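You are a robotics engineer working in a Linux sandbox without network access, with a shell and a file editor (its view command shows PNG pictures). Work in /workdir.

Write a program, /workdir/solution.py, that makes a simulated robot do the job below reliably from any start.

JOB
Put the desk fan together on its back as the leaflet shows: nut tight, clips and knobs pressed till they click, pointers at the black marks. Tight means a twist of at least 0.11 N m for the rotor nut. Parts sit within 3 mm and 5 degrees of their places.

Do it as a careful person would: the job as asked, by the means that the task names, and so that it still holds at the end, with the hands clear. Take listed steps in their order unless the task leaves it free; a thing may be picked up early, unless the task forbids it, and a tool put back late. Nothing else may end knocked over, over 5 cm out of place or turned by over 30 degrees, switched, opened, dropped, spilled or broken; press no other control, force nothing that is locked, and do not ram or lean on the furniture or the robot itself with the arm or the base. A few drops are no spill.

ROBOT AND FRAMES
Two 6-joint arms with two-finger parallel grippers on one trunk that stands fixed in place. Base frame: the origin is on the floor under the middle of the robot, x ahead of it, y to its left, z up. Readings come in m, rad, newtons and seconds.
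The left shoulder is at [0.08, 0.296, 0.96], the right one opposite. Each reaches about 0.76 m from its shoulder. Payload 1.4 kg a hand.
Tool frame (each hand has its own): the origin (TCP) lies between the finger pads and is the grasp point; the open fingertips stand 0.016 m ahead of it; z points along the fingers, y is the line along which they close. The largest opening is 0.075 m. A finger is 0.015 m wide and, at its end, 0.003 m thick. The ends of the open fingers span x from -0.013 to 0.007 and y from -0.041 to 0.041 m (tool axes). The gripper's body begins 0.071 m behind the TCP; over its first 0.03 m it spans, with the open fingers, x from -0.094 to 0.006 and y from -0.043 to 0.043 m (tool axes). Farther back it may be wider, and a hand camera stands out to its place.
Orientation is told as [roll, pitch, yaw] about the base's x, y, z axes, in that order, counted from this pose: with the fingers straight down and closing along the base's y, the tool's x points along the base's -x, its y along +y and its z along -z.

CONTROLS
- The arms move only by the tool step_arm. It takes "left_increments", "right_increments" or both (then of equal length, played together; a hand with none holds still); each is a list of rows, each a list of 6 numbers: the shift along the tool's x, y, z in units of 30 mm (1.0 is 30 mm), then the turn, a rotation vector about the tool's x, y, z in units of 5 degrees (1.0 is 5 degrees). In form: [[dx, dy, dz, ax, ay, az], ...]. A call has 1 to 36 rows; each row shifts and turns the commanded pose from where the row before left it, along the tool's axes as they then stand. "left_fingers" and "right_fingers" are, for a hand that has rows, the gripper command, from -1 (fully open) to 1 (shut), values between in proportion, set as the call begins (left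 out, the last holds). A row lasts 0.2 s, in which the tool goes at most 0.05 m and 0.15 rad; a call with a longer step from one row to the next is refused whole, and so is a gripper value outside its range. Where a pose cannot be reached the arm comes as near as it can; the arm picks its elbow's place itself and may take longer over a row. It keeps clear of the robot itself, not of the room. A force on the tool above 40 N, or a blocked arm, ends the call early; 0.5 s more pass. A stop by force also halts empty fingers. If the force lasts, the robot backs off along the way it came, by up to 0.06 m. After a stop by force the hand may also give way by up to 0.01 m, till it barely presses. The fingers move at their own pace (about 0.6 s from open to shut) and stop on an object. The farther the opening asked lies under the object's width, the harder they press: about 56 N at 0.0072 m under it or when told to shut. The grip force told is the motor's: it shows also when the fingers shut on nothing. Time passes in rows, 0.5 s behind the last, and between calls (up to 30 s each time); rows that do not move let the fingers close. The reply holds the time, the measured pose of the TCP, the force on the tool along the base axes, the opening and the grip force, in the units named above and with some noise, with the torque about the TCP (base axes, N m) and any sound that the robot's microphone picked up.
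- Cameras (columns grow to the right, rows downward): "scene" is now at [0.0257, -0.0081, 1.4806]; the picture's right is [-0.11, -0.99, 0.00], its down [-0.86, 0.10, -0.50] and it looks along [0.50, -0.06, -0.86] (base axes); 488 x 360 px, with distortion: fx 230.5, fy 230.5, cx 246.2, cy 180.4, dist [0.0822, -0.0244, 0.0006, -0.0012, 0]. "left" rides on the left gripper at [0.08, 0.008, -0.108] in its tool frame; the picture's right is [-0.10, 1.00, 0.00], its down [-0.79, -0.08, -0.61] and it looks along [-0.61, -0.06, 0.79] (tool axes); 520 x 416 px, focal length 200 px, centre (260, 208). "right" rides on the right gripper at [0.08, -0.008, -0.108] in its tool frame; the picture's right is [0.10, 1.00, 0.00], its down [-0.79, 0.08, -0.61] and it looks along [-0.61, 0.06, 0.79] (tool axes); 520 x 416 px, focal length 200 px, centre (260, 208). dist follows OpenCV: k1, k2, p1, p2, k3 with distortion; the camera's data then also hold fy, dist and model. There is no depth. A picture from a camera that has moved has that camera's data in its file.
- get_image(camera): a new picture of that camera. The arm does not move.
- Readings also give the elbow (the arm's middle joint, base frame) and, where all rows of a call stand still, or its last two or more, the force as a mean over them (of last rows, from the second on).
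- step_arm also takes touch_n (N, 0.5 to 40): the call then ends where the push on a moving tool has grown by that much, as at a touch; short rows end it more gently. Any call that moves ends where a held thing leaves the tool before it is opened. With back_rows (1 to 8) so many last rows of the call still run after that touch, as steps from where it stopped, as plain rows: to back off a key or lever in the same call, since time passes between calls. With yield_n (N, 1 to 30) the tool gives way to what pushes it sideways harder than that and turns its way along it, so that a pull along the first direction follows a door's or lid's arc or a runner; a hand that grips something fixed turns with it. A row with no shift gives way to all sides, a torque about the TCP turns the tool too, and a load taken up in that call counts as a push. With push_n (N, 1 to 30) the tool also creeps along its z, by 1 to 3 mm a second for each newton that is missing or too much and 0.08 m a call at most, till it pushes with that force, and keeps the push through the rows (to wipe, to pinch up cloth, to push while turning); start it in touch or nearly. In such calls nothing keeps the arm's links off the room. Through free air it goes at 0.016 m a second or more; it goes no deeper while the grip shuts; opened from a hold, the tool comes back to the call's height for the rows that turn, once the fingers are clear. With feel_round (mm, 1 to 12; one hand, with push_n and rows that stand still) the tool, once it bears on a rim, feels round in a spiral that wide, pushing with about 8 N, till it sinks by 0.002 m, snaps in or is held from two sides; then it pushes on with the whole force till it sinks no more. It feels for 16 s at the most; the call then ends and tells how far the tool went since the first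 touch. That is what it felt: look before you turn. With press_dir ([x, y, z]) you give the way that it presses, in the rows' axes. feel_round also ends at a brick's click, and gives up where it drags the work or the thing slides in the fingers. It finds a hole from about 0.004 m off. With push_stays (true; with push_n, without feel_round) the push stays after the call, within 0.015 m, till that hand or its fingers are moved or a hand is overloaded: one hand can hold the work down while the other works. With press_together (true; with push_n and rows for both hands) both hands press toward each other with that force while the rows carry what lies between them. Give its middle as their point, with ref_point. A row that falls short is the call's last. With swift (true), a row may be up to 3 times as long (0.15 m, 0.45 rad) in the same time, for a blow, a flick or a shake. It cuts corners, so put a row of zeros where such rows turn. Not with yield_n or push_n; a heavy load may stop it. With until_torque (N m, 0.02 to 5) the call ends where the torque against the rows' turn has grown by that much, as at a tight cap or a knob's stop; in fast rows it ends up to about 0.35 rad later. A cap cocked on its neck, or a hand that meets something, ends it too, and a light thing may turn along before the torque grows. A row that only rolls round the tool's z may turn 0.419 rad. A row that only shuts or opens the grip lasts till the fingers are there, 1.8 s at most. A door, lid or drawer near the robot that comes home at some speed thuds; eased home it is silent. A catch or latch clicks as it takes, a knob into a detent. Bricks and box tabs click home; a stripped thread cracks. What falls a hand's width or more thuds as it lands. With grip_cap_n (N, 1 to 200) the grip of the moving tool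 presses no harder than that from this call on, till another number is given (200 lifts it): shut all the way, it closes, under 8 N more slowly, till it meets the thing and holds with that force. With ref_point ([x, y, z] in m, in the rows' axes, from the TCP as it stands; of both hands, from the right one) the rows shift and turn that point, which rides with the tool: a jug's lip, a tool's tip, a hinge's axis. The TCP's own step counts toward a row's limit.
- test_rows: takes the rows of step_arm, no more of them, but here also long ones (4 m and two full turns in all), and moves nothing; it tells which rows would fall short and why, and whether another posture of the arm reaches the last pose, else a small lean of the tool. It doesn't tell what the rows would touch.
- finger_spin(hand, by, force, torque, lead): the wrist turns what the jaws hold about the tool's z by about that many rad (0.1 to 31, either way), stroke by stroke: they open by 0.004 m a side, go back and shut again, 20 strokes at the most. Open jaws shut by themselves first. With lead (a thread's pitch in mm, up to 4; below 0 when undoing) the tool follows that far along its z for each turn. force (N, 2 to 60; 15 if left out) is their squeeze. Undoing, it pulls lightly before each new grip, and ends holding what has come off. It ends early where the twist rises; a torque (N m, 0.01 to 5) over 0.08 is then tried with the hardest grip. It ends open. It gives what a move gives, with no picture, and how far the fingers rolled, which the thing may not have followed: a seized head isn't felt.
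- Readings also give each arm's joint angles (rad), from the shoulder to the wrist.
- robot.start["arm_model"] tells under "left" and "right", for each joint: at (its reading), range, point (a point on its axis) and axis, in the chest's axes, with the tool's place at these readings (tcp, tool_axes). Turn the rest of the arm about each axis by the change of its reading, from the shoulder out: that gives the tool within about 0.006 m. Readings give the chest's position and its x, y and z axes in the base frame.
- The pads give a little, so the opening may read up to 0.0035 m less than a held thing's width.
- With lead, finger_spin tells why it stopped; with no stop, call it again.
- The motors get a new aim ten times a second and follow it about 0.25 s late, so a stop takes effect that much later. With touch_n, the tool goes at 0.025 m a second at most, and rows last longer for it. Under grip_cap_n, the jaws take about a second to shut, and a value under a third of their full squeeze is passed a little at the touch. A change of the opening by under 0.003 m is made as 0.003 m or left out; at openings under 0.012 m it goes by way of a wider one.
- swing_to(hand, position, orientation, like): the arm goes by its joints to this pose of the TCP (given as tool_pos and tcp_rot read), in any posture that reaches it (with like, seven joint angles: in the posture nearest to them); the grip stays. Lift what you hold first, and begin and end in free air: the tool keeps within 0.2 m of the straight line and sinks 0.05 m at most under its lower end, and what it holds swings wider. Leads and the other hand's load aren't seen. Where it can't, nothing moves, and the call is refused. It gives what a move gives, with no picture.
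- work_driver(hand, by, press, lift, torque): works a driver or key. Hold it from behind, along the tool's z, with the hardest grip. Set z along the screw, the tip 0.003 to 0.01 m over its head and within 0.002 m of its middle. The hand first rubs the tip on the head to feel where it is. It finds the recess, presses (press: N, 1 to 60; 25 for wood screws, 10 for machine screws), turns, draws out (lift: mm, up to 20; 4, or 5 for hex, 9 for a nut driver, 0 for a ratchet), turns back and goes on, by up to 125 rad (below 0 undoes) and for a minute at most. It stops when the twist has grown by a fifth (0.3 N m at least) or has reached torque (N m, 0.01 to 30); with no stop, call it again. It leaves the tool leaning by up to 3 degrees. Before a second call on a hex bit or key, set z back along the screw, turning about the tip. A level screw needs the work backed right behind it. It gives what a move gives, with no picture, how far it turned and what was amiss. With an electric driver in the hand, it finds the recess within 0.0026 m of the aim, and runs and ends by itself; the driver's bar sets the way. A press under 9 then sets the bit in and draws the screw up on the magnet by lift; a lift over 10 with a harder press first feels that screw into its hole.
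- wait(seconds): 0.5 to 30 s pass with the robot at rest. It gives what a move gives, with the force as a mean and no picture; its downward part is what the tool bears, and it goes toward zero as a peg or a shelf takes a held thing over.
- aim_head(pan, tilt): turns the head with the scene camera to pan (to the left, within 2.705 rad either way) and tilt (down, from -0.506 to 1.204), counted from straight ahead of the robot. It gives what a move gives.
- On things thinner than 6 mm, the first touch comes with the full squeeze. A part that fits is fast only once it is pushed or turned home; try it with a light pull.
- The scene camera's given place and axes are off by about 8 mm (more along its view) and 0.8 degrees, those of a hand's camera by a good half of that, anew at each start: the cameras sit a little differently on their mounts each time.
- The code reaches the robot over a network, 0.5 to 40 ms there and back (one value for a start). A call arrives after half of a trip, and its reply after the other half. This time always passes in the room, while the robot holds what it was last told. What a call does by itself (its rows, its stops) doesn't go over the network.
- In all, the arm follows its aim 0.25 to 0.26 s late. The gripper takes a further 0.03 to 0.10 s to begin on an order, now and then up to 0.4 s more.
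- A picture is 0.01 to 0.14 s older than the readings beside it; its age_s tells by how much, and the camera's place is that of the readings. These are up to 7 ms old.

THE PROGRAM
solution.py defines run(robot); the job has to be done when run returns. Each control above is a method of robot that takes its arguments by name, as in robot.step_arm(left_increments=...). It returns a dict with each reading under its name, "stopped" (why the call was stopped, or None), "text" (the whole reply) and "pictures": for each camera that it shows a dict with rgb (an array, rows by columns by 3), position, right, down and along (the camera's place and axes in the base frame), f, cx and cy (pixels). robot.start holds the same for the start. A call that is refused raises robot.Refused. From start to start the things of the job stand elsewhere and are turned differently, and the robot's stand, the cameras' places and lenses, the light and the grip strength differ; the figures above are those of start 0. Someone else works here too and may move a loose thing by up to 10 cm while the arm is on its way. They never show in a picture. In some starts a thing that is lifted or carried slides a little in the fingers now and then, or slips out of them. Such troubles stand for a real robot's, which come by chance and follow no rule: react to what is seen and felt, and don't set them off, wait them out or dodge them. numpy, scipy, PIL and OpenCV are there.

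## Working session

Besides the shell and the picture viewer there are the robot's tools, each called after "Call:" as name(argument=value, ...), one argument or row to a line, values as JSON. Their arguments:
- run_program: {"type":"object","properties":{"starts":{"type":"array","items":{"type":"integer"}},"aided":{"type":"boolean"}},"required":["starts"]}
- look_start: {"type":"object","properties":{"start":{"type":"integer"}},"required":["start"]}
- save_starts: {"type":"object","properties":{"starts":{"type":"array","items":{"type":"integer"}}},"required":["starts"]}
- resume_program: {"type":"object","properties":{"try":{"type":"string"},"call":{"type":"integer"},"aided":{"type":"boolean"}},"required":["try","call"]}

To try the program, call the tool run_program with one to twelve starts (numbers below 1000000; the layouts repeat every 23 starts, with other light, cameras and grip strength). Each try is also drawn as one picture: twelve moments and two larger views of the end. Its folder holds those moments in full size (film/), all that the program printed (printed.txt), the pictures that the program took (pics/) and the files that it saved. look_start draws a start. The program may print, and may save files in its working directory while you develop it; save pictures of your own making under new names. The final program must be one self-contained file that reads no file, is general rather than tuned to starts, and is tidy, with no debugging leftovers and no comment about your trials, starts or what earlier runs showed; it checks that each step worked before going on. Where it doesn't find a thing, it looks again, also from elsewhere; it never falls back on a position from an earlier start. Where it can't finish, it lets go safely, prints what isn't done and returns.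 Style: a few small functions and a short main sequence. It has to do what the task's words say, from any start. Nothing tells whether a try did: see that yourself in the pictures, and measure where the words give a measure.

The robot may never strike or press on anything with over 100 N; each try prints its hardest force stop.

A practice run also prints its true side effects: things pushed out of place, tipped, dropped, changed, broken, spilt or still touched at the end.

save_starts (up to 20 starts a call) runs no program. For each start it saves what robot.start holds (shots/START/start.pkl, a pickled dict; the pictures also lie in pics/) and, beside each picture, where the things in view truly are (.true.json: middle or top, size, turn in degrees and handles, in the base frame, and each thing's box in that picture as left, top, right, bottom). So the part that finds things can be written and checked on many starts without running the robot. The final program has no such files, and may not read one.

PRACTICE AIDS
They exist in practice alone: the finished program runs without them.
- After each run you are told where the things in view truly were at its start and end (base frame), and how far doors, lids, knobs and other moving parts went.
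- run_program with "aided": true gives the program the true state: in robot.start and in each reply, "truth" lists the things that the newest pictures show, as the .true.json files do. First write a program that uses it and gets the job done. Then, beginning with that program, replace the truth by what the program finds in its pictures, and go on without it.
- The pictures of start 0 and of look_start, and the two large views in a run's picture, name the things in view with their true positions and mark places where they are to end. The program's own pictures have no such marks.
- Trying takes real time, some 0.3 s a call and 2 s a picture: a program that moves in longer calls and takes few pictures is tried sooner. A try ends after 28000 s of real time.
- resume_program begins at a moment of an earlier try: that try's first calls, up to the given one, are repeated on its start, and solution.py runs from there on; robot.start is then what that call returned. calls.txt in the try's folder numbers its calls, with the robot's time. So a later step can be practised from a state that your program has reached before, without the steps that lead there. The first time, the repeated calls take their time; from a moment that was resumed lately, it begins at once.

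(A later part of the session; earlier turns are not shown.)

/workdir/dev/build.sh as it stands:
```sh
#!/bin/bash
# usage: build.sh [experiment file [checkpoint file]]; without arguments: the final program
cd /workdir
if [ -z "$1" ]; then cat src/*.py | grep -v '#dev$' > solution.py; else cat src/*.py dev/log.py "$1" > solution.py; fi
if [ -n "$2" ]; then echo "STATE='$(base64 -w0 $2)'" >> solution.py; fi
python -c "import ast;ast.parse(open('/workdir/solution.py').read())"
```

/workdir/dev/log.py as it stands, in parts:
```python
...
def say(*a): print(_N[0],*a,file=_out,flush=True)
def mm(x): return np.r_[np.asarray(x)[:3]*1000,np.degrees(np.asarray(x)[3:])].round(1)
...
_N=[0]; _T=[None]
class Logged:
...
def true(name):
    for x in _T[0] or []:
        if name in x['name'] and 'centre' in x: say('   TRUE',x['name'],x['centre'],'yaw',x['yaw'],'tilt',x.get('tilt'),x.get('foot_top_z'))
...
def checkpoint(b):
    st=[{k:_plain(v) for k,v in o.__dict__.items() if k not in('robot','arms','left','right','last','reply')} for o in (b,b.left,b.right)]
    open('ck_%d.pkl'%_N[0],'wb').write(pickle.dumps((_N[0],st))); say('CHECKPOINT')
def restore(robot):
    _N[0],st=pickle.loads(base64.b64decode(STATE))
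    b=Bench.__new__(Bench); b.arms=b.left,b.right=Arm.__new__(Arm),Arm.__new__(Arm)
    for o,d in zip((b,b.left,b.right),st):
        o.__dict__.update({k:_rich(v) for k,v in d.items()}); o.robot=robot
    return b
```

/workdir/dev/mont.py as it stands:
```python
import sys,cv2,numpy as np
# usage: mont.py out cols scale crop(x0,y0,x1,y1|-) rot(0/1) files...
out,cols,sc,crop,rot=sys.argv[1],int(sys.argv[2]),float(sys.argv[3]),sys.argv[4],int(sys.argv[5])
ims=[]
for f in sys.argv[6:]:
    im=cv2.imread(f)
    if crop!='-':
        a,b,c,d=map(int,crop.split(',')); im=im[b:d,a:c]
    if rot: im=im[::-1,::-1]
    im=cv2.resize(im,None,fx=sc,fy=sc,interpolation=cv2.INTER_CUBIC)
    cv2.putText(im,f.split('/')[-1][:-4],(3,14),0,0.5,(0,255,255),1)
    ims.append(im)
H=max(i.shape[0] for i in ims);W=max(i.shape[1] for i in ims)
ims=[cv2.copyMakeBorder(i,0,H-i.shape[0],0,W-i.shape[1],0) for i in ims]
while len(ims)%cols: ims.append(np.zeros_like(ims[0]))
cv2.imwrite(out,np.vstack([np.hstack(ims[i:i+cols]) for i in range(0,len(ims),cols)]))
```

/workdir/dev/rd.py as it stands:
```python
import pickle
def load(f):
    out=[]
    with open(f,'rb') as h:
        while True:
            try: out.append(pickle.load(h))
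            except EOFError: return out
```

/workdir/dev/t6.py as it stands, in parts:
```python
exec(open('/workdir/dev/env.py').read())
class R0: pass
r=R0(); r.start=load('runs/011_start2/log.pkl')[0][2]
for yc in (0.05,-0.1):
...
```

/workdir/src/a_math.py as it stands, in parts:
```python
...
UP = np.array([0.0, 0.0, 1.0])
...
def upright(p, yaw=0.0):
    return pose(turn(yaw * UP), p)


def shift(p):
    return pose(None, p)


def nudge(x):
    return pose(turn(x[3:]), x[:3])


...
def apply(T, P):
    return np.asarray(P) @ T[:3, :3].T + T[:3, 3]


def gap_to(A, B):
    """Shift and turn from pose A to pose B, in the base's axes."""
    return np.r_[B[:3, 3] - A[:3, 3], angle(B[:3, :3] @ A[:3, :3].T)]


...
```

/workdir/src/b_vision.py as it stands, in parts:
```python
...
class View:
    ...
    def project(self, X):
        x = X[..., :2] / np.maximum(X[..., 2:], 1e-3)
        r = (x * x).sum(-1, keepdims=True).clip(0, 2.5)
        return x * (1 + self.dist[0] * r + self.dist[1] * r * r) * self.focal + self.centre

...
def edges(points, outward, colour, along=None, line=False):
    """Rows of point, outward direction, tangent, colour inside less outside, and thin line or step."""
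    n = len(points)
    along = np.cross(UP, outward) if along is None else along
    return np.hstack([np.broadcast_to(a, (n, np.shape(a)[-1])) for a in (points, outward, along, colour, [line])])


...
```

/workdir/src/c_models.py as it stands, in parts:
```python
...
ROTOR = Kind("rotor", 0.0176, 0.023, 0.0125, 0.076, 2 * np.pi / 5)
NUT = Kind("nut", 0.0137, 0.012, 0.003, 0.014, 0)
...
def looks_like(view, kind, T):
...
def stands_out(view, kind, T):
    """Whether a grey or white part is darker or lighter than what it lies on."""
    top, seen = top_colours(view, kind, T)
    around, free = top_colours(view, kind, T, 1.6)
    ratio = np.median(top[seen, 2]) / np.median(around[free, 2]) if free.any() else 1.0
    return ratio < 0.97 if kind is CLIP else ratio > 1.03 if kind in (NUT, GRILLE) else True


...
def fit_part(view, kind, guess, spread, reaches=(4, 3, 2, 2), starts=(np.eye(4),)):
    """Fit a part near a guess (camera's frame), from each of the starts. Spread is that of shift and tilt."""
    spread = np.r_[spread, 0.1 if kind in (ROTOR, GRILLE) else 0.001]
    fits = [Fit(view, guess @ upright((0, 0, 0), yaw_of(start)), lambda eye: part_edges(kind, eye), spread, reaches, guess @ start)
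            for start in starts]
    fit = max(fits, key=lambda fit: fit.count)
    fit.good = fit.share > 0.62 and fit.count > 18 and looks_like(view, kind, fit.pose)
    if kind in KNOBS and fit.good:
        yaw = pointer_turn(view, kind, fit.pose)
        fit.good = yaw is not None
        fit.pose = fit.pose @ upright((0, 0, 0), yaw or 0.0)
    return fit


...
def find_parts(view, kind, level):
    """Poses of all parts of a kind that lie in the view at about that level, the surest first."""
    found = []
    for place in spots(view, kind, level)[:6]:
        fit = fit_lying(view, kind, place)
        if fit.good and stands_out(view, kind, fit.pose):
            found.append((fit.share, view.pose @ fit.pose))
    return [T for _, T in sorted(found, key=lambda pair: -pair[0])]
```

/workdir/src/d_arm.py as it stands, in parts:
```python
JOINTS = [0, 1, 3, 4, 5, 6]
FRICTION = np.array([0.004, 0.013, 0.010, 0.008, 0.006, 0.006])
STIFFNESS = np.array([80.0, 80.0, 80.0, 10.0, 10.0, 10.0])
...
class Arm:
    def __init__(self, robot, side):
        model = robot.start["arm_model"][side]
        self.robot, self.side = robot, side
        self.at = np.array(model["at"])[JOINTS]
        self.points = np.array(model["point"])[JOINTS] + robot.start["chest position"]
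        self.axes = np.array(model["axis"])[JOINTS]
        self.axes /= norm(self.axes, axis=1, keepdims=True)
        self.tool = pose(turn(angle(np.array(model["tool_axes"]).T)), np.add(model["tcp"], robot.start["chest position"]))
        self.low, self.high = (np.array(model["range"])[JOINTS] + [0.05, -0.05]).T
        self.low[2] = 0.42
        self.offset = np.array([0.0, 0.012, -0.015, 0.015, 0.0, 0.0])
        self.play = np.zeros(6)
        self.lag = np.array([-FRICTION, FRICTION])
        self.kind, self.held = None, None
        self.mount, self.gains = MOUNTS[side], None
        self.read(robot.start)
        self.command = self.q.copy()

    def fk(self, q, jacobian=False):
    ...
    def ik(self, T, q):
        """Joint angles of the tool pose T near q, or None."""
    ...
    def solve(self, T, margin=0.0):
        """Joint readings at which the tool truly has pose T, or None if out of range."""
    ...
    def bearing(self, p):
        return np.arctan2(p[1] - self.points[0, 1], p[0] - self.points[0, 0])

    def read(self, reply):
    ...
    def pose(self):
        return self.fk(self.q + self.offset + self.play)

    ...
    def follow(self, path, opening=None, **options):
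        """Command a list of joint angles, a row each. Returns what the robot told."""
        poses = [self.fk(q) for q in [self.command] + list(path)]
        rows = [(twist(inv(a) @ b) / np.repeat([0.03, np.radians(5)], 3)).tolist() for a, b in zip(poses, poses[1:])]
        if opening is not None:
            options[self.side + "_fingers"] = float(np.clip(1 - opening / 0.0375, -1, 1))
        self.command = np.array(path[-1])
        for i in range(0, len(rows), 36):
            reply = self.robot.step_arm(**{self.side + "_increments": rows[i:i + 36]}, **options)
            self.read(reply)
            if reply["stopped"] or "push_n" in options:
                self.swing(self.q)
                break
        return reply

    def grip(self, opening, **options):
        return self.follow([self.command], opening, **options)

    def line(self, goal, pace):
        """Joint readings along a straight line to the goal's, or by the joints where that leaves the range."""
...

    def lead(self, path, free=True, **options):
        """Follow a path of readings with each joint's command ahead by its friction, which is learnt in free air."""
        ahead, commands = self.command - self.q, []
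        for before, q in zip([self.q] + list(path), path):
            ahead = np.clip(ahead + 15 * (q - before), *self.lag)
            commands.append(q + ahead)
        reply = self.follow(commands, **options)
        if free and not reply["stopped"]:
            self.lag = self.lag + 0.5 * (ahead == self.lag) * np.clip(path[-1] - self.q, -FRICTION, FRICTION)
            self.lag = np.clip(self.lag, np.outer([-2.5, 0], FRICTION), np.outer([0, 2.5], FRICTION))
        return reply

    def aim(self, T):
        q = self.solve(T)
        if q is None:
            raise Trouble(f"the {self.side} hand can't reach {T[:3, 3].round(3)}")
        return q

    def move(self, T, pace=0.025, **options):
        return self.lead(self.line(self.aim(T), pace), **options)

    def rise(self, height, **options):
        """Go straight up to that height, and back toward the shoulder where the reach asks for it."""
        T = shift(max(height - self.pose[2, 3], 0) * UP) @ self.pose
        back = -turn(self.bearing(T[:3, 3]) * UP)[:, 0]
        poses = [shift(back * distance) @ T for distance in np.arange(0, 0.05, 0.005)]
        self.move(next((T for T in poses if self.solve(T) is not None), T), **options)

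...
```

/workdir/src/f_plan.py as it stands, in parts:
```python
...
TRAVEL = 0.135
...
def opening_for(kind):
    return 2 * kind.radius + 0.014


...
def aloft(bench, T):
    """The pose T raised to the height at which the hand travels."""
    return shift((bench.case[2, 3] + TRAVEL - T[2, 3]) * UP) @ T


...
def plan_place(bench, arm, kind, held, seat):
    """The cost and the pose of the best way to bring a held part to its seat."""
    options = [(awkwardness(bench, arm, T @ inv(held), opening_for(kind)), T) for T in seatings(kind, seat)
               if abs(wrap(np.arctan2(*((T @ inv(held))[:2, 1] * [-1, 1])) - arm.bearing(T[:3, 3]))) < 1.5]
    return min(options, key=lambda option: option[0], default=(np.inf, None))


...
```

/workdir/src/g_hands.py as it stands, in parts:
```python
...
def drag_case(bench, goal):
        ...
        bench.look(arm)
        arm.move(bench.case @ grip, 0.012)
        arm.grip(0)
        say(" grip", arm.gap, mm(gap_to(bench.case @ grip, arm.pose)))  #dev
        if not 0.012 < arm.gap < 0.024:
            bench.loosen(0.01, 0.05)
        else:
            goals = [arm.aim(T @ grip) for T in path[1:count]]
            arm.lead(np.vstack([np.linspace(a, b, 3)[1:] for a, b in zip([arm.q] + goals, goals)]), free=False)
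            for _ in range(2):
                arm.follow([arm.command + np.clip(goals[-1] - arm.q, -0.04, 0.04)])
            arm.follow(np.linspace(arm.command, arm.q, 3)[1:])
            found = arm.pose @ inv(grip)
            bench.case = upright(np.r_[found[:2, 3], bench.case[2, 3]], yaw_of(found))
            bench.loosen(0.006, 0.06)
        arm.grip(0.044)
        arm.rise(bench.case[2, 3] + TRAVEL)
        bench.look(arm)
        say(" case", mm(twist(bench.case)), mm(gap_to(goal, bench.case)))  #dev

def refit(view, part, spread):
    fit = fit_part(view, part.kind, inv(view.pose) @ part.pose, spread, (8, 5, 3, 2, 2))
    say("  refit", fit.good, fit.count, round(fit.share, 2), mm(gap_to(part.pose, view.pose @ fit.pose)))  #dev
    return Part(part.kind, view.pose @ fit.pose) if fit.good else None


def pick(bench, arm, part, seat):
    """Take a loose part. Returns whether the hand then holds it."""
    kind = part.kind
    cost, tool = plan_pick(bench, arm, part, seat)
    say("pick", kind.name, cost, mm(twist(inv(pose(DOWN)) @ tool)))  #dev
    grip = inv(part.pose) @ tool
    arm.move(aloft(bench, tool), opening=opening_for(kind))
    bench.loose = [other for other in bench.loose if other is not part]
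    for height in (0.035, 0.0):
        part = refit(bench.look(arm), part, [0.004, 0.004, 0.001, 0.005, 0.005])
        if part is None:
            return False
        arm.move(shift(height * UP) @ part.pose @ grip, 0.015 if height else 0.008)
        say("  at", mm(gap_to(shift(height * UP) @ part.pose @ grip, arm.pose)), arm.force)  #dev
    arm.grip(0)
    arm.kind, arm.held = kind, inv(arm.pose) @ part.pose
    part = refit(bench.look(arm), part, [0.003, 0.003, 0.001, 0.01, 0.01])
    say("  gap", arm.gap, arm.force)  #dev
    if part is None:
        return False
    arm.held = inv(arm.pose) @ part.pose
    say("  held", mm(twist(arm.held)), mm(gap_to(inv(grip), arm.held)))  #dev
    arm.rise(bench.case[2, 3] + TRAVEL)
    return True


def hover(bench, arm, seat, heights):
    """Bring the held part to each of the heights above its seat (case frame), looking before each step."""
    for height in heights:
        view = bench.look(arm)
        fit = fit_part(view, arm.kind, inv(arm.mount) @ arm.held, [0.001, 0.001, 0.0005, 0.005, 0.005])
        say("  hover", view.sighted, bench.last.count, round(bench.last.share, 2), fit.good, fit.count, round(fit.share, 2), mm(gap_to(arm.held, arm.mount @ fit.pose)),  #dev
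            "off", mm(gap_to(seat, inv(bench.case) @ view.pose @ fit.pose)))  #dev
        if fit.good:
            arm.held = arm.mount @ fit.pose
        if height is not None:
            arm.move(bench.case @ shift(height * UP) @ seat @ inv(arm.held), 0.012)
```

View /workdir/runs/012_start2/film.png

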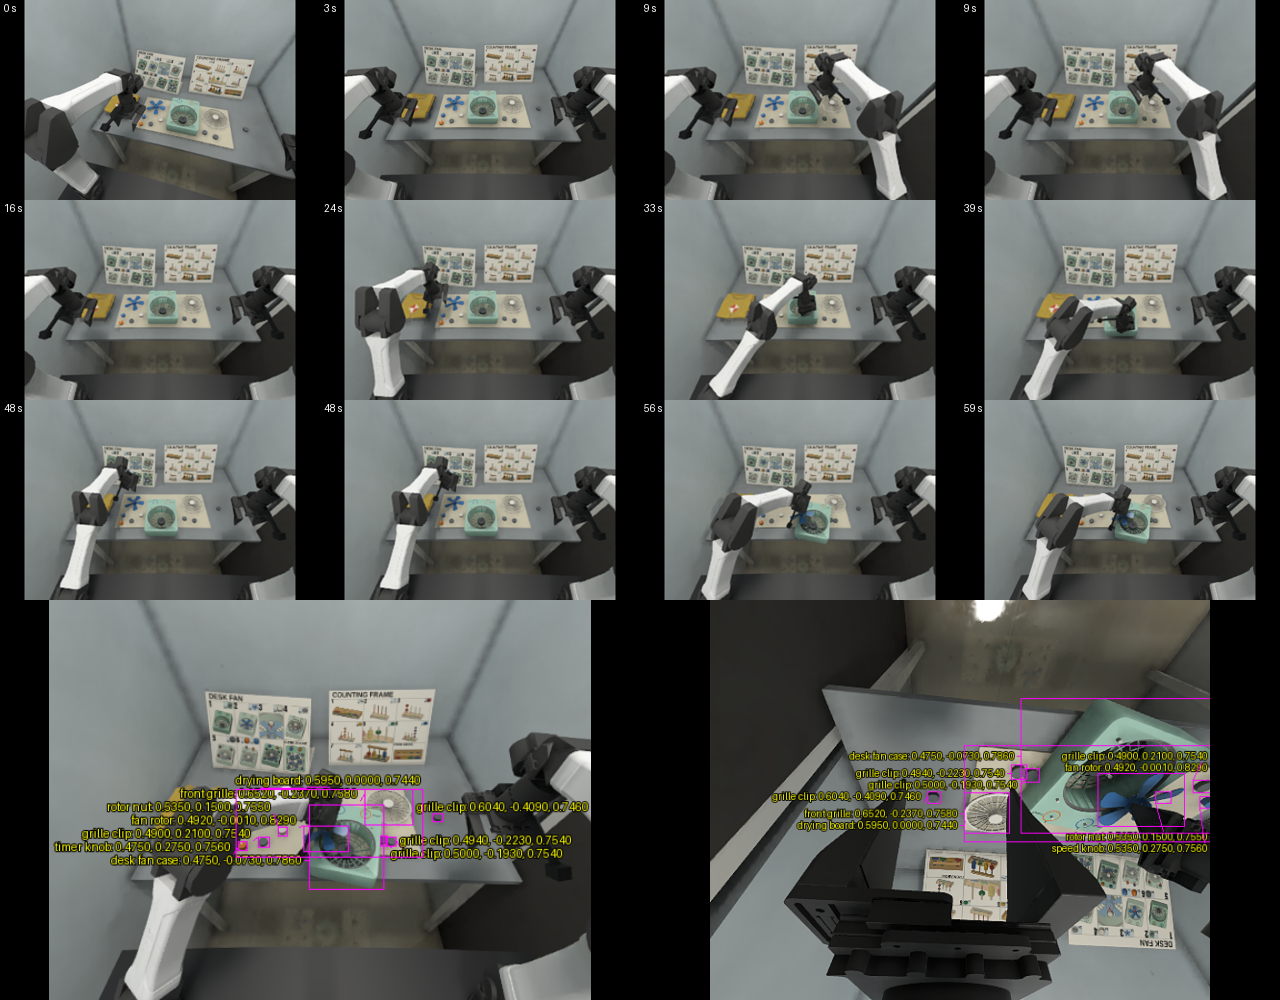

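```bash
cd /workdir && cat >> dev/log.py <<'EOF'
def show(view,*fits):
    S=3; im=cv2.resize((view.image*(0.75+0.25*view.free[...,None])).clip(0,255).astype(np.uint8)[:,:,::-1],None,fx=S,fy=S,interpolation=cv2.INTER_CUBIC)
    for fit in fits:
        X=apply(fit.pose,fit.edges[:,:3])
        for i,p in enumerate(view.project(X)):
            if X[i,2]>0.02 and np.abs(p).max()<2000:
                x,y=np.round((p+0.5)*S-0.5).astype(int).tolist()
                cv2.rectangle(im,(x,y),(x+1,y+1),(0,0,255) if fit.hit[i] else (0,255,255),-1)
    cv2.imwrite('ov_%03d.jpg'%_N[0],im[::-1,::-1],[1,92])
EOF
sed -i 's/^    say("  refit", fit.good/    show(view, fit)  #dev\n    say("  refit", fit.good/; s/^        if fit.good:$/        show(view, fit, bench.last)  #dev\n        if fit.good:/' src/g_hands.py
ls runs/012_start2/pics | tail -12; python dev/mont.py v/a.png 2 2 110,60,410,330 1 runs/012_start2/pics/0{39,42}_left.png
```

```text
043_left.json
043_left.png
045_left.json
045_left.png
048_left.json
048_left.png
051_left.json
051_left.png
053_left.json
053_left.png
055_left.json
055_left.png[ WARN:0@0.014] global loadsave.cpp:275 findDecoder imread_('runs/012_start2/pics/039_left.png'): can't open/read file: check file path/integrity
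Traceback (most recent call last):
  File "/workdir/dev/mont.py", line 8, in <module>
    a,b,c,d=map(int,crop.split(',')); im=im[b:d,a:c]
                                         ~~^^^^^^^^^
TypeError: 'NoneType' object is not subscriptable
```

```bash
cd /workdir && python dev/mont.py v/a.png 2 1.8 90,40,430,330 1 runs/012_start2/pics/0{45,48}_left.png
```

```text
(no output)
```

View /workdir/v/a.png

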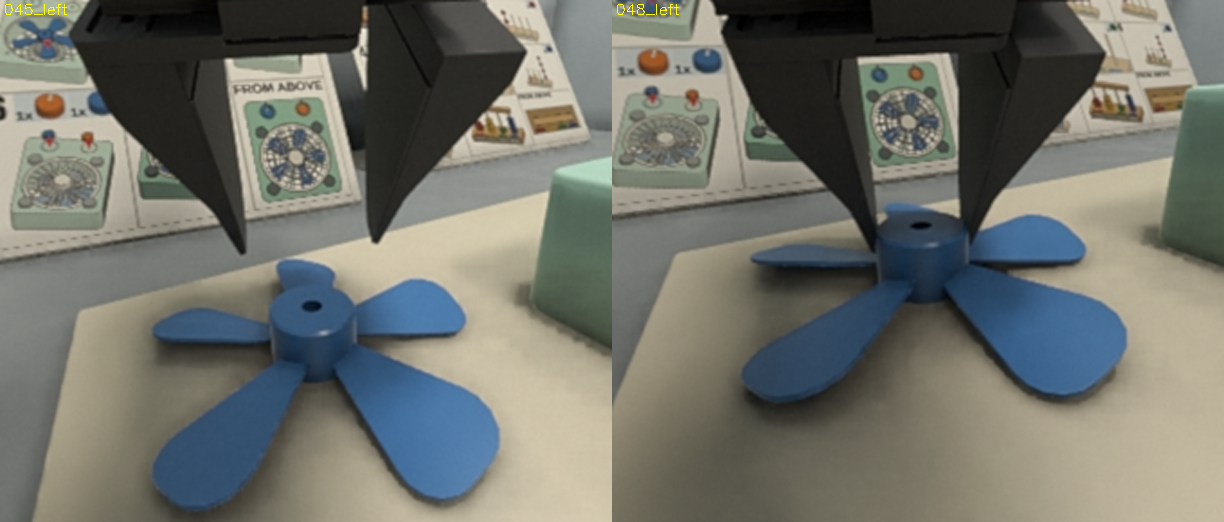

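```bash
cd /workdir && python - <<'EOF'
s=open('src/c_models.py').read()
s=s.replace("fit.good = fit.share > 0.62 and fit.count > 18","fit.good = fit.share > 0.5 and fit.count > 16")
s=s.replace("if fit.good and stands_out(","if fit.good and fit.share > 0.62 and stands_out(")
open('src/c_models.py','w').write(s)
EOF
cat > dev/e9.py <<'EOF'
def run(robot):
    robot=Logged(robot); b=restore(robot); L,R=b.arms
    seat=shift([0,0,0.022])@upright((0,0,0),-np.pi/2)
    part=[p for p in b.loose if p.kind is ROTOR][0]
    assert pick(b,L,part,b.case@seat); true('fan rotor')
    cost,T=plan_place(b,L,ROTOR,L.held,b.case@seat); seat=inv(b.case)@T
    L.move(aloft(b,T@inv(L.held)))
    hover(b,L,seat,[0.055,0.040,0.037,None]); true('fan rotor'); true('case')
    checkpoint(b)
    for h in np.arange(0.033,-0.012,-0.004):
        L.move(b.case@shift(h*UP)@seat@inv(L.held),0.004,free=False)
        say(round(h,3),mm(gap_to(b.case@seat,L.pose@L.held)),L.force,L.moment)
    hover(b,L,seat,[None]); true('fan rotor'); true('case')
    checkpoint(b)
EOF
dev/build.sh dev/e9.py runs/012_start2/ck_35.pkl
```

```text
(no output)
```

Call:
resume_program(
  try="012_start2",
  call=35,
  aided=true,
)

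```text
start 2: the program crashed; ended at 53 s after 7 calls; force stops 0; side effects: bf rotor is still touched; picture: runs/013_start2/film.png
truly, at the start (base frame, m): fan rotor middle [0.649, 0.211, 0.76], turned -90.0 degrees; front grille middle [0.645, -0.22, 0.758], turned -90.0 degrees; rotor nut middle [0.535, 0.15, 0.755], turned 180.0 degrees; grille clip middle [0.51, -0.15, 0.754], turned 180.0 degrees; grille clip middle [0.495, -0.215, 0.754], turned 180.0 degrees; grille clip middle [0.604, -0.409, 0.746], turned -69.0 degrees; grille clip middle [0.49, 0.21, 0.754], turned 180.0 degrees; speed knob middle [0.535, 0.275, 0.756], turned -55.0 degrees; timer knob middle [0.475, 0.275, 0.756], turned -55.0 degrees; room door lever middle [0.338, -0.684, 1.021], turned to -0.0 degrees (shut 0.0, open 40.0); yellow t-shirt middle [0.593, 0.46, 0.792], its own corners (two of the hem, then the upper outer ends) [[0.704, 0.485, 0.795], [0.701, 0.41, 0.789], [0.621, 0.393, 0.791], [0.624, 0.523, 0.792]], the middle of its top edge [0.705, 0.462, 0.791], 27% lying open; folded t-shirt middle [0.613, 0.452, 0.771], turned -89.0 degrees; folded t-shirt middle [0.611, 0.455, 0.75], turned -91.0 degrees
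truly, at the end (base frame, m): fan rotor middle [0.65, 0.211, 0.76], turned -90.0 degrees; front grille middle [0.645, -0.22, 0.758], turned -90.0 degrees; rotor nut middle [0.535, 0.15, 0.755], turned 180.0 degrees; grille clip middle [0.51, -0.15, 0.754], turned 180.0 degrees; grille clip middle [0.495, -0.215, 0.754], turned 180.0 degrees; grille clip middle [0.604, -0.409, 0.746], turned -69.0 degrees; grille clip middle [0.49, 0.21, 0.754], turned 180.0 degrees; speed knob middle [0.535, 0.275, 0.756], turned -55.0 degrees; timer knob middle [0.475, 0.275, 0.756], turned -55.0 degrees; drying board middle [0.595, 0.0, 0.744], turned -90.0 degrees; folded t-shirt middle [0.613, 0.452, 0.771], turned -89.0 degrees; desk fan case middle [0.509, 0.008, 0.786], turned -90.0 degrees; folded t-shirt middle [0.611, 0.455, 0.75], turned -91.0 degrees; yellow t-shirt middle [0.593, 0.46, 0.792], its own corners (two of the hem, then the upper outer ends) [[0.704, 0.485, 0.795], [0.701, 0.41, 0.789], [0.621, 0.393, 0.791], [0.624, 0.523, 0.792]], the middle of its top edge [0.705, 0.462, 0.791], 27% lying open; leaflet middle [0.949, 0.269, 0.873], turned -96.0 degrees
truly, parts that move: room door lever turns from 0 (shut) to 40 (open) degrees: -0 at the start, -0 to -0 on the way, -0 at the end
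Traceback (most recent call last):
  File "solution.py", line 996, in run
    assert pick(b,L,part,b.case@seat); true('fan rotor')
           ~~~~^^^^^^^^^^^^^^^^^^^^^^
AssertionError
```

```bash
cd /workdir && cat $(ls -d runs/* | tail -1)/dbg.txt
```

```text
35 pick rotor 1.3651714752747004 [-640.9  219.8 -772.7    5.8  -31.8   19.4]
37   refit True 96 0.82 [ 0.7  1.   1.5 -0.  -0.1 -0.2]
38   at [ 0.3  0.4  0.7  0.2 -0.2 -0.3] [2.3 0.5 2. ]
39   refit True 97 0.72 [-0.3  1.6  0.9 -0.1 -0.1  0.1]
40   at [-0.9 -0.5  1.3 -0.2  0.1 -0.1] [-0.5 -0.1  1.6]
42   refit False 73 0.62 [-0.4  0.3 -0.7  0.2 -0.3 -0.1]
42   gap 0.0335 [-4.7  0.5  0. ]
```

```bash
cd /workdir && python - <<'EOF'
s=open('src/c_models.py').read()
s=s.replace("fit.good = fit.share > 0.5 and fit.count > 16 and looks_like(view, kind, fit.pose)","fit.good = fit.share > 0.5 and fit.count > 16")
s=s.replace("if fit.good and fit.share > 0.62 and stands_out(","if fit.good and fit.share > 0.62 and looks_like(view, kind, fit.pose) and stands_out(")
open('src/c_models.py','w').write(s)
EOF
dev/build.sh dev/e9.py runs/012_start2/ck_35.pkl
```

```text
(no output)
```

Call:
resume_program(
  try="012_start2",
  call=35,
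  aided=true,
)

```text
start 2: the program ran to its end; ended at 73 s after 29 calls; force stops 0; side effects: bf rotor is still touched; picture: runs/014_start2/film.png
truly, at the start (base frame, m): fan rotor middle [0.649, 0.211, 0.76], turned -90.0 degrees; front grille middle [0.645, -0.22, 0.758], turned -90.0 degrees; rotor nut middle [0.535, 0.15, 0.755], turned 180.0 degrees; grille clip middle [0.51, -0.15, 0.754], turned 180.0 degrees; grille clip middle [0.495, -0.215, 0.754], turned 180.0 degrees; grille clip middle [0.604, -0.409, 0.746], turned -69.0 degrees; grille clip middle [0.49, 0.21, 0.754], turned 180.0 degrees; speed knob middle [0.535, 0.275, 0.756], turned -55.0 degrees; timer knob middle [0.475, 0.275, 0.756], turned -55.0 degrees; room door lever middle [0.338, -0.684, 1.021], turned to -0.0 degrees (shut 0.0, open 40.0); yellow t-shirt middle [0.593, 0.46, 0.792], its own corners (two of the hem, then the upper outer ends) [[0.704, 0.485, 0.795], [0.701, 0.41, 0.789], [0.621, 0.393, 0.791], [0.624, 0.523, 0.792]], the middle of its top edge [0.705, 0.462, 0.791], 27% lying open; folded t-shirt middle [0.613, 0.452, 0.771], turned -89.0 degrees; folded t-shirt middle [0.611, 0.455, 0.75], turned -91.0 degrees
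truly, at the end (base frame, m): fan rotor middle [0.486, 0.003, 0.782], turned -90.0 degrees; front grille middle [0.645, -0.22, 0.758], turned -90.0 degrees; rotor nut middle [0.535, 0.15, 0.755], turned 180.0 degrees; grille clip middle [0.51, -0.15, 0.754], turned 180.0 degrees; grille clip middle [0.495, -0.215, 0.754], turned 180.0 degrees; grille clip middle [0.604, -0.409, 0.746], turned -69.0 degrees; grille clip middle [0.49, 0.21, 0.754], turned 180.0 degrees; speed knob middle [0.535, 0.275, 0.756], turned -55.0 degrees; desk fan case middle [0.511, 0.007, 0.786], turned -90.0 degrees; drying board middle [0.595, 0.0, 0.744], turned -90.0 degrees
truly, parts that move: room door lever turns from 0 (shut) to 40 (open) degrees: -0 at the start, -0 to -0 on the way, -0 at the end
```

```bash
cd /workdir && cat $(ls -d runs/* | tail -1)/dbg.txt
```

```text
35 pick rotor 1.3651714752747004 [-640.9  219.8 -772.7    5.8  -31.8   19.4]
37   refit True 99 0.85 [ 0.3  0.9  1.4 -0.  -0.1 -0.4]
38   at [-2.8  0.3 -3.4  0.3  0.7 -0.1] [-1.5  0.1  0.9]
39   refit True 106 0.79 [-0.5  1.8  1.2  0.  -0.   0.2]
40   at [-0.7 -0.6  0.5 -0.2 -0.1  0.1] [0.3 0.7 1.1]
42   refit True 76 0.65 [ 0.5  0.7 -0.4 -0.1 -0.3  0.1]
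42   gap 0.0335 [1.5 0.3 1.7]
42   held [  10.7    0.2   25.7  -91.7 -122.1   26.2] [-0.7  0.2 -1.6 -0.1 -0.3  0.2]
43    TRUE fan rotor [0.649, 0.211, 0.866] yaw -90.0 tilt 0 [0.854, 0.879]
45   hover True 92 0.99 True 79 0.68 [ 0.  -0.1  0.1 -0.  -0.1 -0.1] off [-2.1  2.2 81.7  0.7  0.7 -0.1]
47   hover True 187 0.8 True 82 0.7 [ 0.1  0.  -0.1  0.2 -0.   0.2] off [-0.9  0.1 53.2  0.3  0.5 -0.5]
49   hover True 246 0.84 True 74 0.63 [-0.1 -0.  -0.1 -0.  -0.  -0.2] off [ 0.9 -0.  40.   0.2  0.2 -0.1]
51   hover True 240 0.82 True 75 0.64 [ 0.1 -0.1 -0.   0.2  0.   0. ] off [ 1.  -0.3 36.1 -0.2 -0.1 -0.2]
51    TRUE fan rotor [0.484, 0.005, 0.817] yaw -90.0 tilt 0 [0.804, 0.829]
51    TRUE desk fan case [0.509, 0.008, 0.786] yaw -90.0 tilt 0 [0.748, 0.824]
51 CHECKPOINT
52 0.033 [ 1.4 -2.  34.4 -0.4 -0.6 -0.2] [-0.7  0.6  0.8] [ 0.03  0.07 -0.05]
53 0.029 [-2.2  2.1 27.4  0.2  0.4 -0. ] [ 1.  -0.8  1.7] [0.06 0.06 0.03]
54 0.025 [-0.7 -0.8 25.3  0.1  0.2 -0. ] [-5.1  3.9  0.3] [ 0.01 -0.04  0.  ]
55 0.021 [-0.6  0.5 22.3  0.1  0.2 -0. ] [ 0.1 -1.1  2.6] [0.11 0.1  0.04]
56 0.017 [-1.6 -1.1 21.9  0.1  0.1 -0.2] [-0.6 -0.3  4.1] [0.09 0.1  0.02]
57 0.013 [-0.8  0.7 16.3  0.   0.  -0.1] [ 0.2 -0.5  2.1] [0.03 0.11 0.01]
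58 0.009 [-1.9 -0.5  8.2  0.1  0.1 -0.1] [ 0.7  0.3 -0.1] [ 0.    0.08 -0.05]
59 0.005 [-1.   0.2  5.3 -0.   0.1 -0.1] [ 0.5 -0.3  0.4] [-0.01  0.04  0.02]
60 0.001 [-0.4  0.1  2.   0.   0.   0. ] [-1.1  0.6  1.4] [ 0.05 -0.01  0.  ]
61 -0.003 [-0.3  0.  -0.2 -0.   0.  -0.1] [-0.2 -0.3  2.9] [0.05 0.06 0.04]
62 -0.007 [ 0.5 -0.8 -1.  -0.3 -0.3 -0.2] [-0.8 -0.6  5.4] [ 0.06  0.12 -0.01]
63 -0.011 [ 1.  -1.8 -1.  -0.4 -0.4 -0.1] [ 1.4 -0.6  5.8] [ 0.1   0.21 -0.05]
64   hover True 152 0.61 False 51 0.43 [-0.3 -0.3  0.1 -0.3 -0.1 -0.3] off [ 0.6 -0.4  1.5 -0.3 -0.7  0.3]
64    TRUE fan rotor [0.486, 0.003, 0.782] yaw -90.0 tilt 0 [0.77, 0.794]
64    TRUE desk fan case [0.511, 0.007, 0.786] yaw -90.0 tilt 0 [0.748, 0.824]
64 CHECKPOINT
```

```bash
cd /workdir && cat > dev/t7.py <<'EOF'
exec(open('/workdir/dev/env.py').read())
class R0: pass
r=R0(); r.start=load('runs/012_start2/log.pkl')[0][2]
n0,st=pickle.load(open(sys.argv[2],'rb')); side=sys.argv[5] if len(sys.argv)>5 else 'left'
A=Arm(r,side); d=st[1 if side=='left' else 2]; C=A.fk(d['command']); A.q=d['q']; qc=d['command']
print(d['lag']*1000)
for i,(n,k,rep,t) in enumerate(load(sys.argv[1]+'/log.pkl')[1:]):
    if n=='step_arm' and side+'_increments' in k:
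        for row in k[side+'_increments']: C=C@nudge(np.array(row)*np.repeat([0.03,np.radians(5)],3))
        q0=A.q; c0=qc; A.read(rep); qc=A.ik(C,A.q)
        if int(sys.argv[3])<=n0+i+1<=int(sys.argv[4]): print(n0+i+1,len(k[side+'_increments']),'pull',((qc-q0)*1000).round(1),'went',((A.q-q0)*1000).round(1),'lag',((qc-A.q)*1000).round(1))
EOF
python dev/t7.py runs/014_start2 runs/012_start2/ck_35.pkl 36 63
```

```text
[[ -3.5009 -16.9086 -17.6114  -9.3519  -6.9915  -9.3021]
 [  3.9073  12.7326   9.7144   9.3358   6.643    9.1256]]
36 16 pull [-608.1  403.7 -636.2 -149.5   69.9  645.1] went [-605.9  382.2 -612.2 -168.9   61.3  641.4] lag [ -2.2  21.5 -24.   19.4   8.6   3.7]
38 6 pull [  -6.9   67.4  215.8 -255.3   12.   -21.2] went [  -2.8   54.1  207.6 -238.1    8.   -14.9] lag [ -4.1  13.2   8.2 -17.3   4.   -6.3]
40 5 pull [  -5.5   53.9   63.9 -118.6  -10.9    8.6] went [  -1.6   32.5   66.3 -112.7   -5.2    6.4] lag [-4.  21.4 -2.3 -5.8 -5.7  2.2]
41 1 pull [-4.  21.4 -2.3 -5.8 -5.7  2.2] went [ 0.1  6.3 -4.5  0.3 -2.2 -0.9] lag [-4.1 15.1  2.2 -6.2 -3.5  3.1]
43 5 pull [  -4.1  -99.7 -286.   363.1   -3.5    3.1] went [  -1.   -94.8 -247.7  339.1   -1.    -0.5] lag [ -3.1  -4.9 -38.2  24.   -2.5   3.6]
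44 11 pull [ 522.9 -414.4  702.2 -268.5  279.4  442.2] went [ 520.4 -393.4  696.2 -273.9  271.1  436.8] lag [  2.5 -21.    6.1   5.5   8.4   5.5]
46 4 pull [   2.8   50.    67.9 -121.4   -6.4    5.4] went [   2.4   39.9   58.9 -104.    -2.3    1.1] lag [  0.4  10.1   8.9 -17.4  -4.1   4.3]
48 2 pull [  0.8  30.1  37.9 -70.1  12.1  10. ] went [ -3.1  21.7  24.3 -51.6   6.1   1.9] lag [  3.9   8.3  13.6 -18.5   5.9   8. ]
50 1 pull [  1.5 -19.4  24.6 -36.1   5.6   6.9] went [ -0.9  -1.1  15.1 -22.   -0.9   1.1] lag [  2.3 -18.3   9.5 -14.2   6.5   5.8]
52 1 pull [  3.   17.8   8.5 -16.2  11.    7.2] went [  2.1   3.2   3.2 -14.5   4.3  -0.9] lag [ 0.9 14.6  5.4 -1.7  6.7  8.1]
53 2 pull [-5.4 21.3 11.2 10.6  6.7  8.1] went [-2.9  8.3  8.1  3.5 -1.3  0.8] lag [-2.5 12.9  3.1  7.1  8.   7.3]
54 2 pull [  3.8  19.9 -17.1 -30.3   8.    7.3] went [ 3.1 11.  -8.6 -5.7  1.2  2.8] lag [  0.7   8.8  -8.5 -24.6   6.8   4.5]
55 2 pull [ -5.6  15.9  22.5 -36.9   6.8  -9.3] went [ -2.6   2.9   8.  -11.2  -1.4  -2.2] lag [ -3.   13.   14.5 -25.7   8.2  -7.1]
56 2 pull [  3.3  20.2  19.5 -38.    8.2   3.4] went [ 4.1 -0.4  3.2 -4.6  1.2  0.6] lag [ -0.8  20.6  16.4 -33.5   6.9   2.8]
57 3 pull [ -7.1  27.9  21.2 -45.7   6.9   4.4] went [ -3.9   7.1  13.2 -22.6  -0.8  -1.2] lag [ -3.2  20.8   8.  -23.1   7.8   5.6]
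58 2 pull [  3.1  28.4  12.5 -35.2   7.8   7.3] went [  3.7  16.2   6.9 -20.6   1.8   2.7] lag [ -0.6  12.1   5.7 -14.5   5.9   4.6]
59 1 pull [ -6.9  19.8   6.6 -26.5  -3.1  -9.2] went [ -3.    4.9   4.9 -12.5  -2.4  -2.2] lag [ -3.9  14.9   1.8 -14.   -0.7  -7.1]
60 2 pull [ -3.9  22.7  -9.7 -25.9   8.3   4.7] went [-0.   8.6 -0.3 -7.8  2.   1.7] lag [ -3.9  14.1  -9.4 -18.1   6.3   3. ]
61 2 pull [ -3.9  22.1  13.3 -29.9   2.9  -8.8] went [-0.3  4.5  1.9 -6.8 -1.8 -2.8] lag [ -3.6  17.6  11.4 -23.1   4.7  -6. ]
62 2 pull [ -2.1  25.7  14.9 -34.8   8.1   7.8] went [  0.    0.3   6.  -14.   -1.   -0.6] lag [ -2.2  25.4   9.  -20.8   9.1   8.5]
63 3 pull [ -1.5  33.7  12.3 -32.4   9.1   8.5] went [ 1.   0.9 -0.1 -4.1  0.7  1.9] lag [ -2.5  32.8  12.4 -28.4   8.4   6.6]
```

```bash
cd /workdir && ls runs/014_start2/pics | tr '\n' ' '; python dev/mont.py v/a.png 1 4 250,190,520,400 1 $(ls runs/014_start2/pics/*left.png | sed -n '2p')
```

```text
043_left.json 043_left.png 045_left.json 045_left.png 048_left.json 048_left.png 051_left.json 051_left.png 055_left.json 055_left.png 057_left.json 057_left.png 060_left.json 060_left.png 062_left.json 062_left.png 077_left.json 077_left.png 
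```

View /workdir/v/a.png

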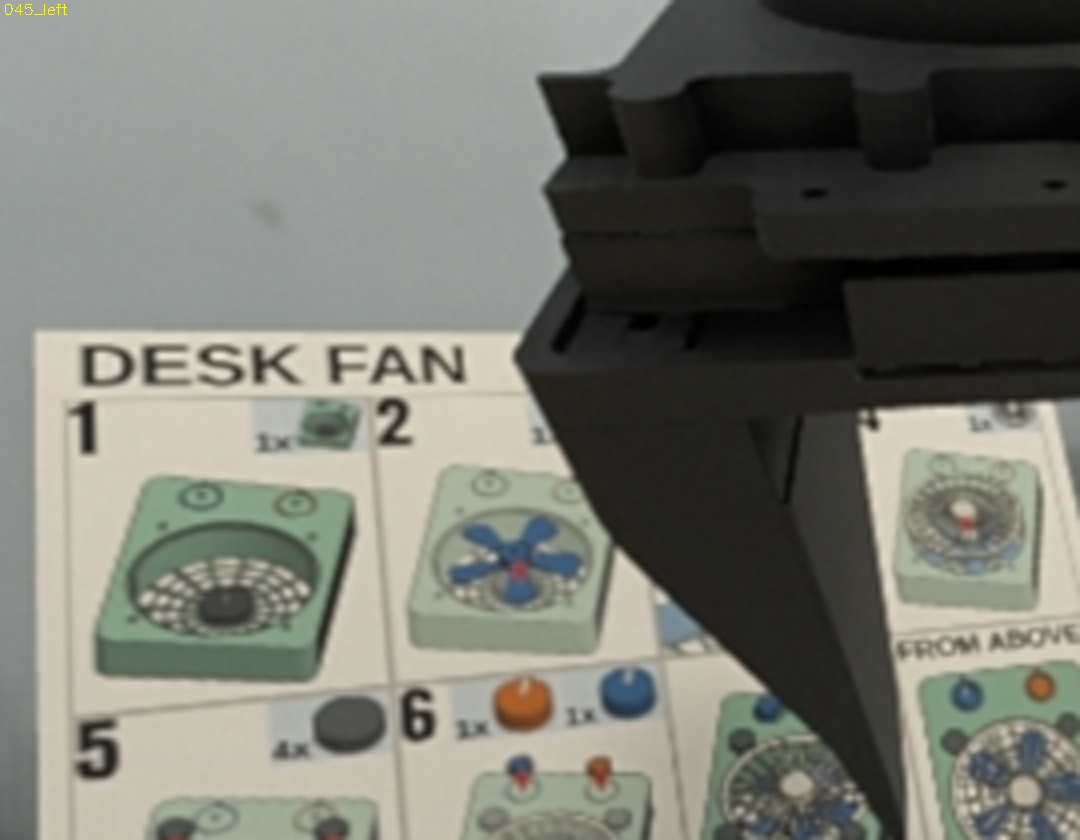

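```bash
cd /workdir && python - <<'EOF'
s=open('src/d_arm.py').read()
s=s.replace("FRICTION = np.array([0.004, 0.013, 0.010, 0.008, 0.006, 0.006])","FRICTION = np.array([0.0025, 0.012, 0.008, 0.008, 0.005, 0.005])")
s=s.replace("        self.lag = np.array([-FRICTION, FRICTION])\n","")
i=s.index("    def lead(self"); j=s.index("    def aim(self")
s=s[:i]+'''    def lead(self, path, push=0.0, **options):
        """Follow a path of readings with each joint's command ahead by its friction, pushing down with that force."""
        ahead, commands = np.clip(self.command - self.q, -2 * FRICTION, 2 * FRICTION), []
        least, most = np.minimum(ahead, -FRICTION), np.maximum(ahead, FRICTION)
        for before, q in zip([self.q] + list(path), path):
            ahead = np.clip(ahead + 4 * (q - before), least, most)
            commands.append(q + ahead - push * self.fk(q, True)[1][2] / STIFFNESS)
        return self.follow(commands, **options)

    def ease(self, T, pace=0.012, tolerance=0.0006):
        """Go to the pose, then let each joint creep up to its goal."""
        goal = self.aim(T)
        self.lead(self.line(goal, pace))
        for _ in range(7):
            if norm(gap_to(self.pose, T) * [1, 1, 0.6, 0.04, 0.04, 0.04]) < tolerance:
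                break
            way, ahead = goal - self.q, self.command - self.q
            lead = np.sign(way) * np.clip(np.sign(way) * ahead + 0.15 * FRICTION, 0.6 * FRICTION, 3 * FRICTION)
            self.follow([np.where(np.abs(way) > [0.0006, 0.0008, 0.001, 0.002, 0.002, 0.004], goal + lead, self.q + 0.7 * ahead)])
        say("   ease", _, mm(gap_to(T, self.pose)))  #dev

    def relax(self):
        """Take the push off."""
        self.follow(np.linspace(self.command, self.q, 4)[1:])

'''+s[j:]
open('src/d_arm.py','w').write(s)
s=open('src/g_hands.py').read()
s=s.replace("for a, b in zip([arm.q] + goals, goals)]), free=False)","for a, b in zip([arm.q] + goals, goals)]))")
s=s.replace("arm.follow(np.linspace(arm.command, arm.q, 3)[1:])","arm.relax()")
s=s.replace("arm.move(shift(height * UP) @ part.pose @ grip, 0.015 if height else 0.008)","arm.ease(shift(height * UP) @ part.pose @ grip, tolerance=0.001 + height / 30)")
s=s.replace("arm.move(bench.case @ shift(height * UP) @ seat @ inv(arm.held), 0.012)","arm.ease(bench.case @ shift(height * UP) @ seat @ inv(arm.held))")
s=s.replace('''        say("  at", mm(gap_to(shift(height * UP) @ part.pose @ grip, arm.pose)), arm.force)  #dev\n''','')
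s+='''

def release(bench, arm):
    arm.relax()
    arm.grip(opening_for(arm.kind))
    arm.kind = None
    arm.move(shift(0.03 * UP) @ arm.pose, 0.01)
    arm.rise(bench.case[2, 3] + TRAVEL)
'''
open('src/g_hands.py','w').write(s)
EOF
cat > dev/e10.py <<'EOF'
def run(robot):
    robot=Logged(robot); b=restore(robot); L,R=b.arms
    release(b,L); true('fan rotor')
    seat=shift([0,0,0.046])
    part=[p for p in b.loose if p.kind is NUT][0]
    assert pick(b,L,part,b.case@seat); true('nut')
    cost,T=plan_place(b,L,NUT,L.held,b.case@seat); seat=inv(b.case)@T
    L.move(aloft(b,T@inv(L.held)))
    hover(b,L,seat,[0.03,0.015,0.013,None]); true('nut'); true('case')
    checkpoint(b)
    def rep(t): say(t,mm(gap_to(b.case@seat,L.pose@L.held)),L.force,L.moment,L.gap)
    L.lead(L.line(L.aim(b.case@shift(0.006*UP)@seat@inv(L.held)),0.002)); rep('down')
    for F in (2,4,6):
        L.lead([L.q],F); rep(F); true('nut')
    hover(b,L,seat,[None]); true('nut')
    checkpoint(b)
    say('head',np.degrees(np.arctan2(-L.pose[0,1],L.pose[1,1])),np.degrees(L.bearing(L.pose[:3,3])),np.degrees(np.arccos(-L.pose[2,2])))
    for k in range(5):
        P=L.pose@L.held; axis=shift(P[:3,3]); 
        path=[L.solve(axis@upright((0,0,0),-a)@inv(axis)@L.pose) for a in np.radians([4,8,12])]
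        if any(q is None for q in path): break
        L.lead(path,5); rep('turn'); true('nut')
    hover(b,L,seat,[None]); true('nut'); true('fan rotor'); true('case')
    checkpoint(b)
EOF
dev/build.sh dev/e10.py runs/014_start2/ck_64.pkl
```

```text
(no output)
```

Call:
resume_program(
  try="014_start2",
  call=64,
  aided=true,
)

```text
start 2: the program crashed; ended at 85 s after 11 calls; force stops 0; side effects: bf nut is still touched; picture: runs/015_start2/film.png
truly, at the start (base frame, m): fan rotor middle [0.649, 0.211, 0.76], turned -90.0 degrees; front grille middle [0.645, -0.22, 0.758], turned -90.0 degrees; rotor nut middle [0.535, 0.15, 0.755], turned 180.0 degrees; grille clip middle [0.51, -0.15, 0.754], turned 180.0 degrees; grille clip middle [0.495, -0.215, 0.754], turned 180.0 degrees; grille clip middle [0.604, -0.409, 0.746], turned -69.0 degrees; grille clip middle [0.49, 0.21, 0.754], turned 180.0 degrees; speed knob middle [0.535, 0.275, 0.756], turned -55.0 degrees; timer knob middle [0.475, 0.275, 0.756], turned -55.0 degrees; room door lever middle [0.338, -0.684, 1.021], turned to -0.0 degrees (shut 0.0, open 40.0); yellow t-shirt middle [0.593, 0.46, 0.792], its own corners (two of the hem, then the upper outer ends) [[0.704, 0.485, 0.795], [0.701, 0.41, 0.789], [0.621, 0.393, 0.791], [0.624, 0.523, 0.792]], the middle of its top edge [0.705, 0.462, 0.791], 27% lying open; folded t-shirt middle [0.613, 0.452, 0.771], turned -89.0 degrees; folded t-shirt middle [0.611, 0.455, 0.75], turned -91.0 degrees
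truly, at the end (base frame, m): fan rotor middle [0.486, 0.005, 0.782], turned -92.0 degrees; front grille middle [0.645, -0.22, 0.758], turned -90.0 degrees; rotor nut middle [0.536, 0.15, 0.755], turned -179.0 degrees; grille clip middle [0.51, -0.15, 0.754], turned 180.0 degrees; grille clip middle [0.495, -0.215, 0.754], turned 180.0 degrees; grille clip middle [0.604, -0.409, 0.746], turned -69.0 degrees; grille clip middle [0.49, 0.21, 0.754], turned 180.0 degrees; speed knob middle [0.535, 0.275, 0.756], turned -55.0 degrees; timer knob middle [0.475, 0.275, 0.756], turned -55.0 degrees; desk fan case middle [0.512, 0.008, 0.786], turned -90.0 degrees; drying board middle [0.595, 0.0, 0.744], turned -90.0 degrees; folded t-shirt middle [0.613, 0.452, 0.771], turned -89.0 degrees; folded t-shirt middle [0.611, 0.455, 0.75], turned -91.0 degrees; yellow t-shirt middle [0.593, 0.46, 0.792], its own corners (two of the hem, then the upper outer ends) [[0.704, 0.485, 0.795], [0.701, 0.41, 0.789], [0.621, 0.393, 0.791], [0.624, 0.523, 0.792]], the middle of its top edge [0.705, 0.462, 0.791], 27% lying open; room door lever middle [0.338, -0.684, 1.021], turned to -0.0 degrees (shut 0.0, open 40.0); leaflet middle [0.949, 0.269, 0.873], turned -96.0 degrees
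truly, parts that move: room door lever turns from 0 (shut) to 40 (open) degrees: -0 at the start, -0 to -0 on the way, -0 at the end
Traceback (most recent call last):
  File "solution.py", line 1016, in run
    assert pick(b,L,part,b.case@seat); true('nut')
           ~~~~^^^^^^^^^^^^^^^^^^^^^^
AssertionError
```

```bash
cd /workdir && cat $(ls -d runs/* | tail -1)/dbg.txt
```

```text
68    TRUE fan rotor [0.486, 0.005, 0.782] yaw -92.0 tilt 0 [0.77, 0.794]
68 pick nut 1.3714791039242205 [-526.5  157.2 -763.9   15.   -30.1   51.9]
70   refit True 46 0.87 [-1.7  4.   0.1 -0.  -0.  -0. ]
71    ease 0 [-0.7  0.   0.5 -0.1  0.1  0. ]
72   refit True 43 0.81 [-1.   0.7  0.8 -0.   0.  -0. ]
73    ease 0 [-0.4  0.1 -0.6 -0.   0.2  0.1]
75   refit False 15 0.44 [ 0.3  2.5 -0.1 -0.1 -0.  -0. ]
75   gap 0.0265 [ 0.1 -0.1  2.4]
```

```bash
cd /workdir && cat > dev/ov.py <<'EOF'
import sys,cv2,numpy as np,glob
# usage: ov.py cols scale x0,y0,x1,y1 run n1 n2 ...
cols,sc=int(sys.argv[1]),float(sys.argv[2]); a,b,c,d=map(int,sys.argv[3].split(','))
run=sorted(glob.glob('/workdir/runs/%s*'%sys.argv[4].replace('last','')))[-1]; ims=[]
for n in sys.argv[5:]:
    im=cv2.resize(cv2.imread(run+'/ov_%03d.jpg'%int(n))[b:d,a:c],None,fx=sc,fy=sc,interpolation=cv2.INTER_AREA); cv2.putText(im,n,(3,14),0,0.5,(0,255,255),1); ims.append(im)
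while len(ims)%cols: ims.append(ims[0]*0)
cv2.imwrite('/workdir/v/a.png',np.vstack([np.hstack(ims[i:i+cols]) for i in range(0,len(ims),cols)]))
EOF
python dev/ov.py 2 1.3 560,520,1000,900 last 72 75
```

```text
(no output)
```

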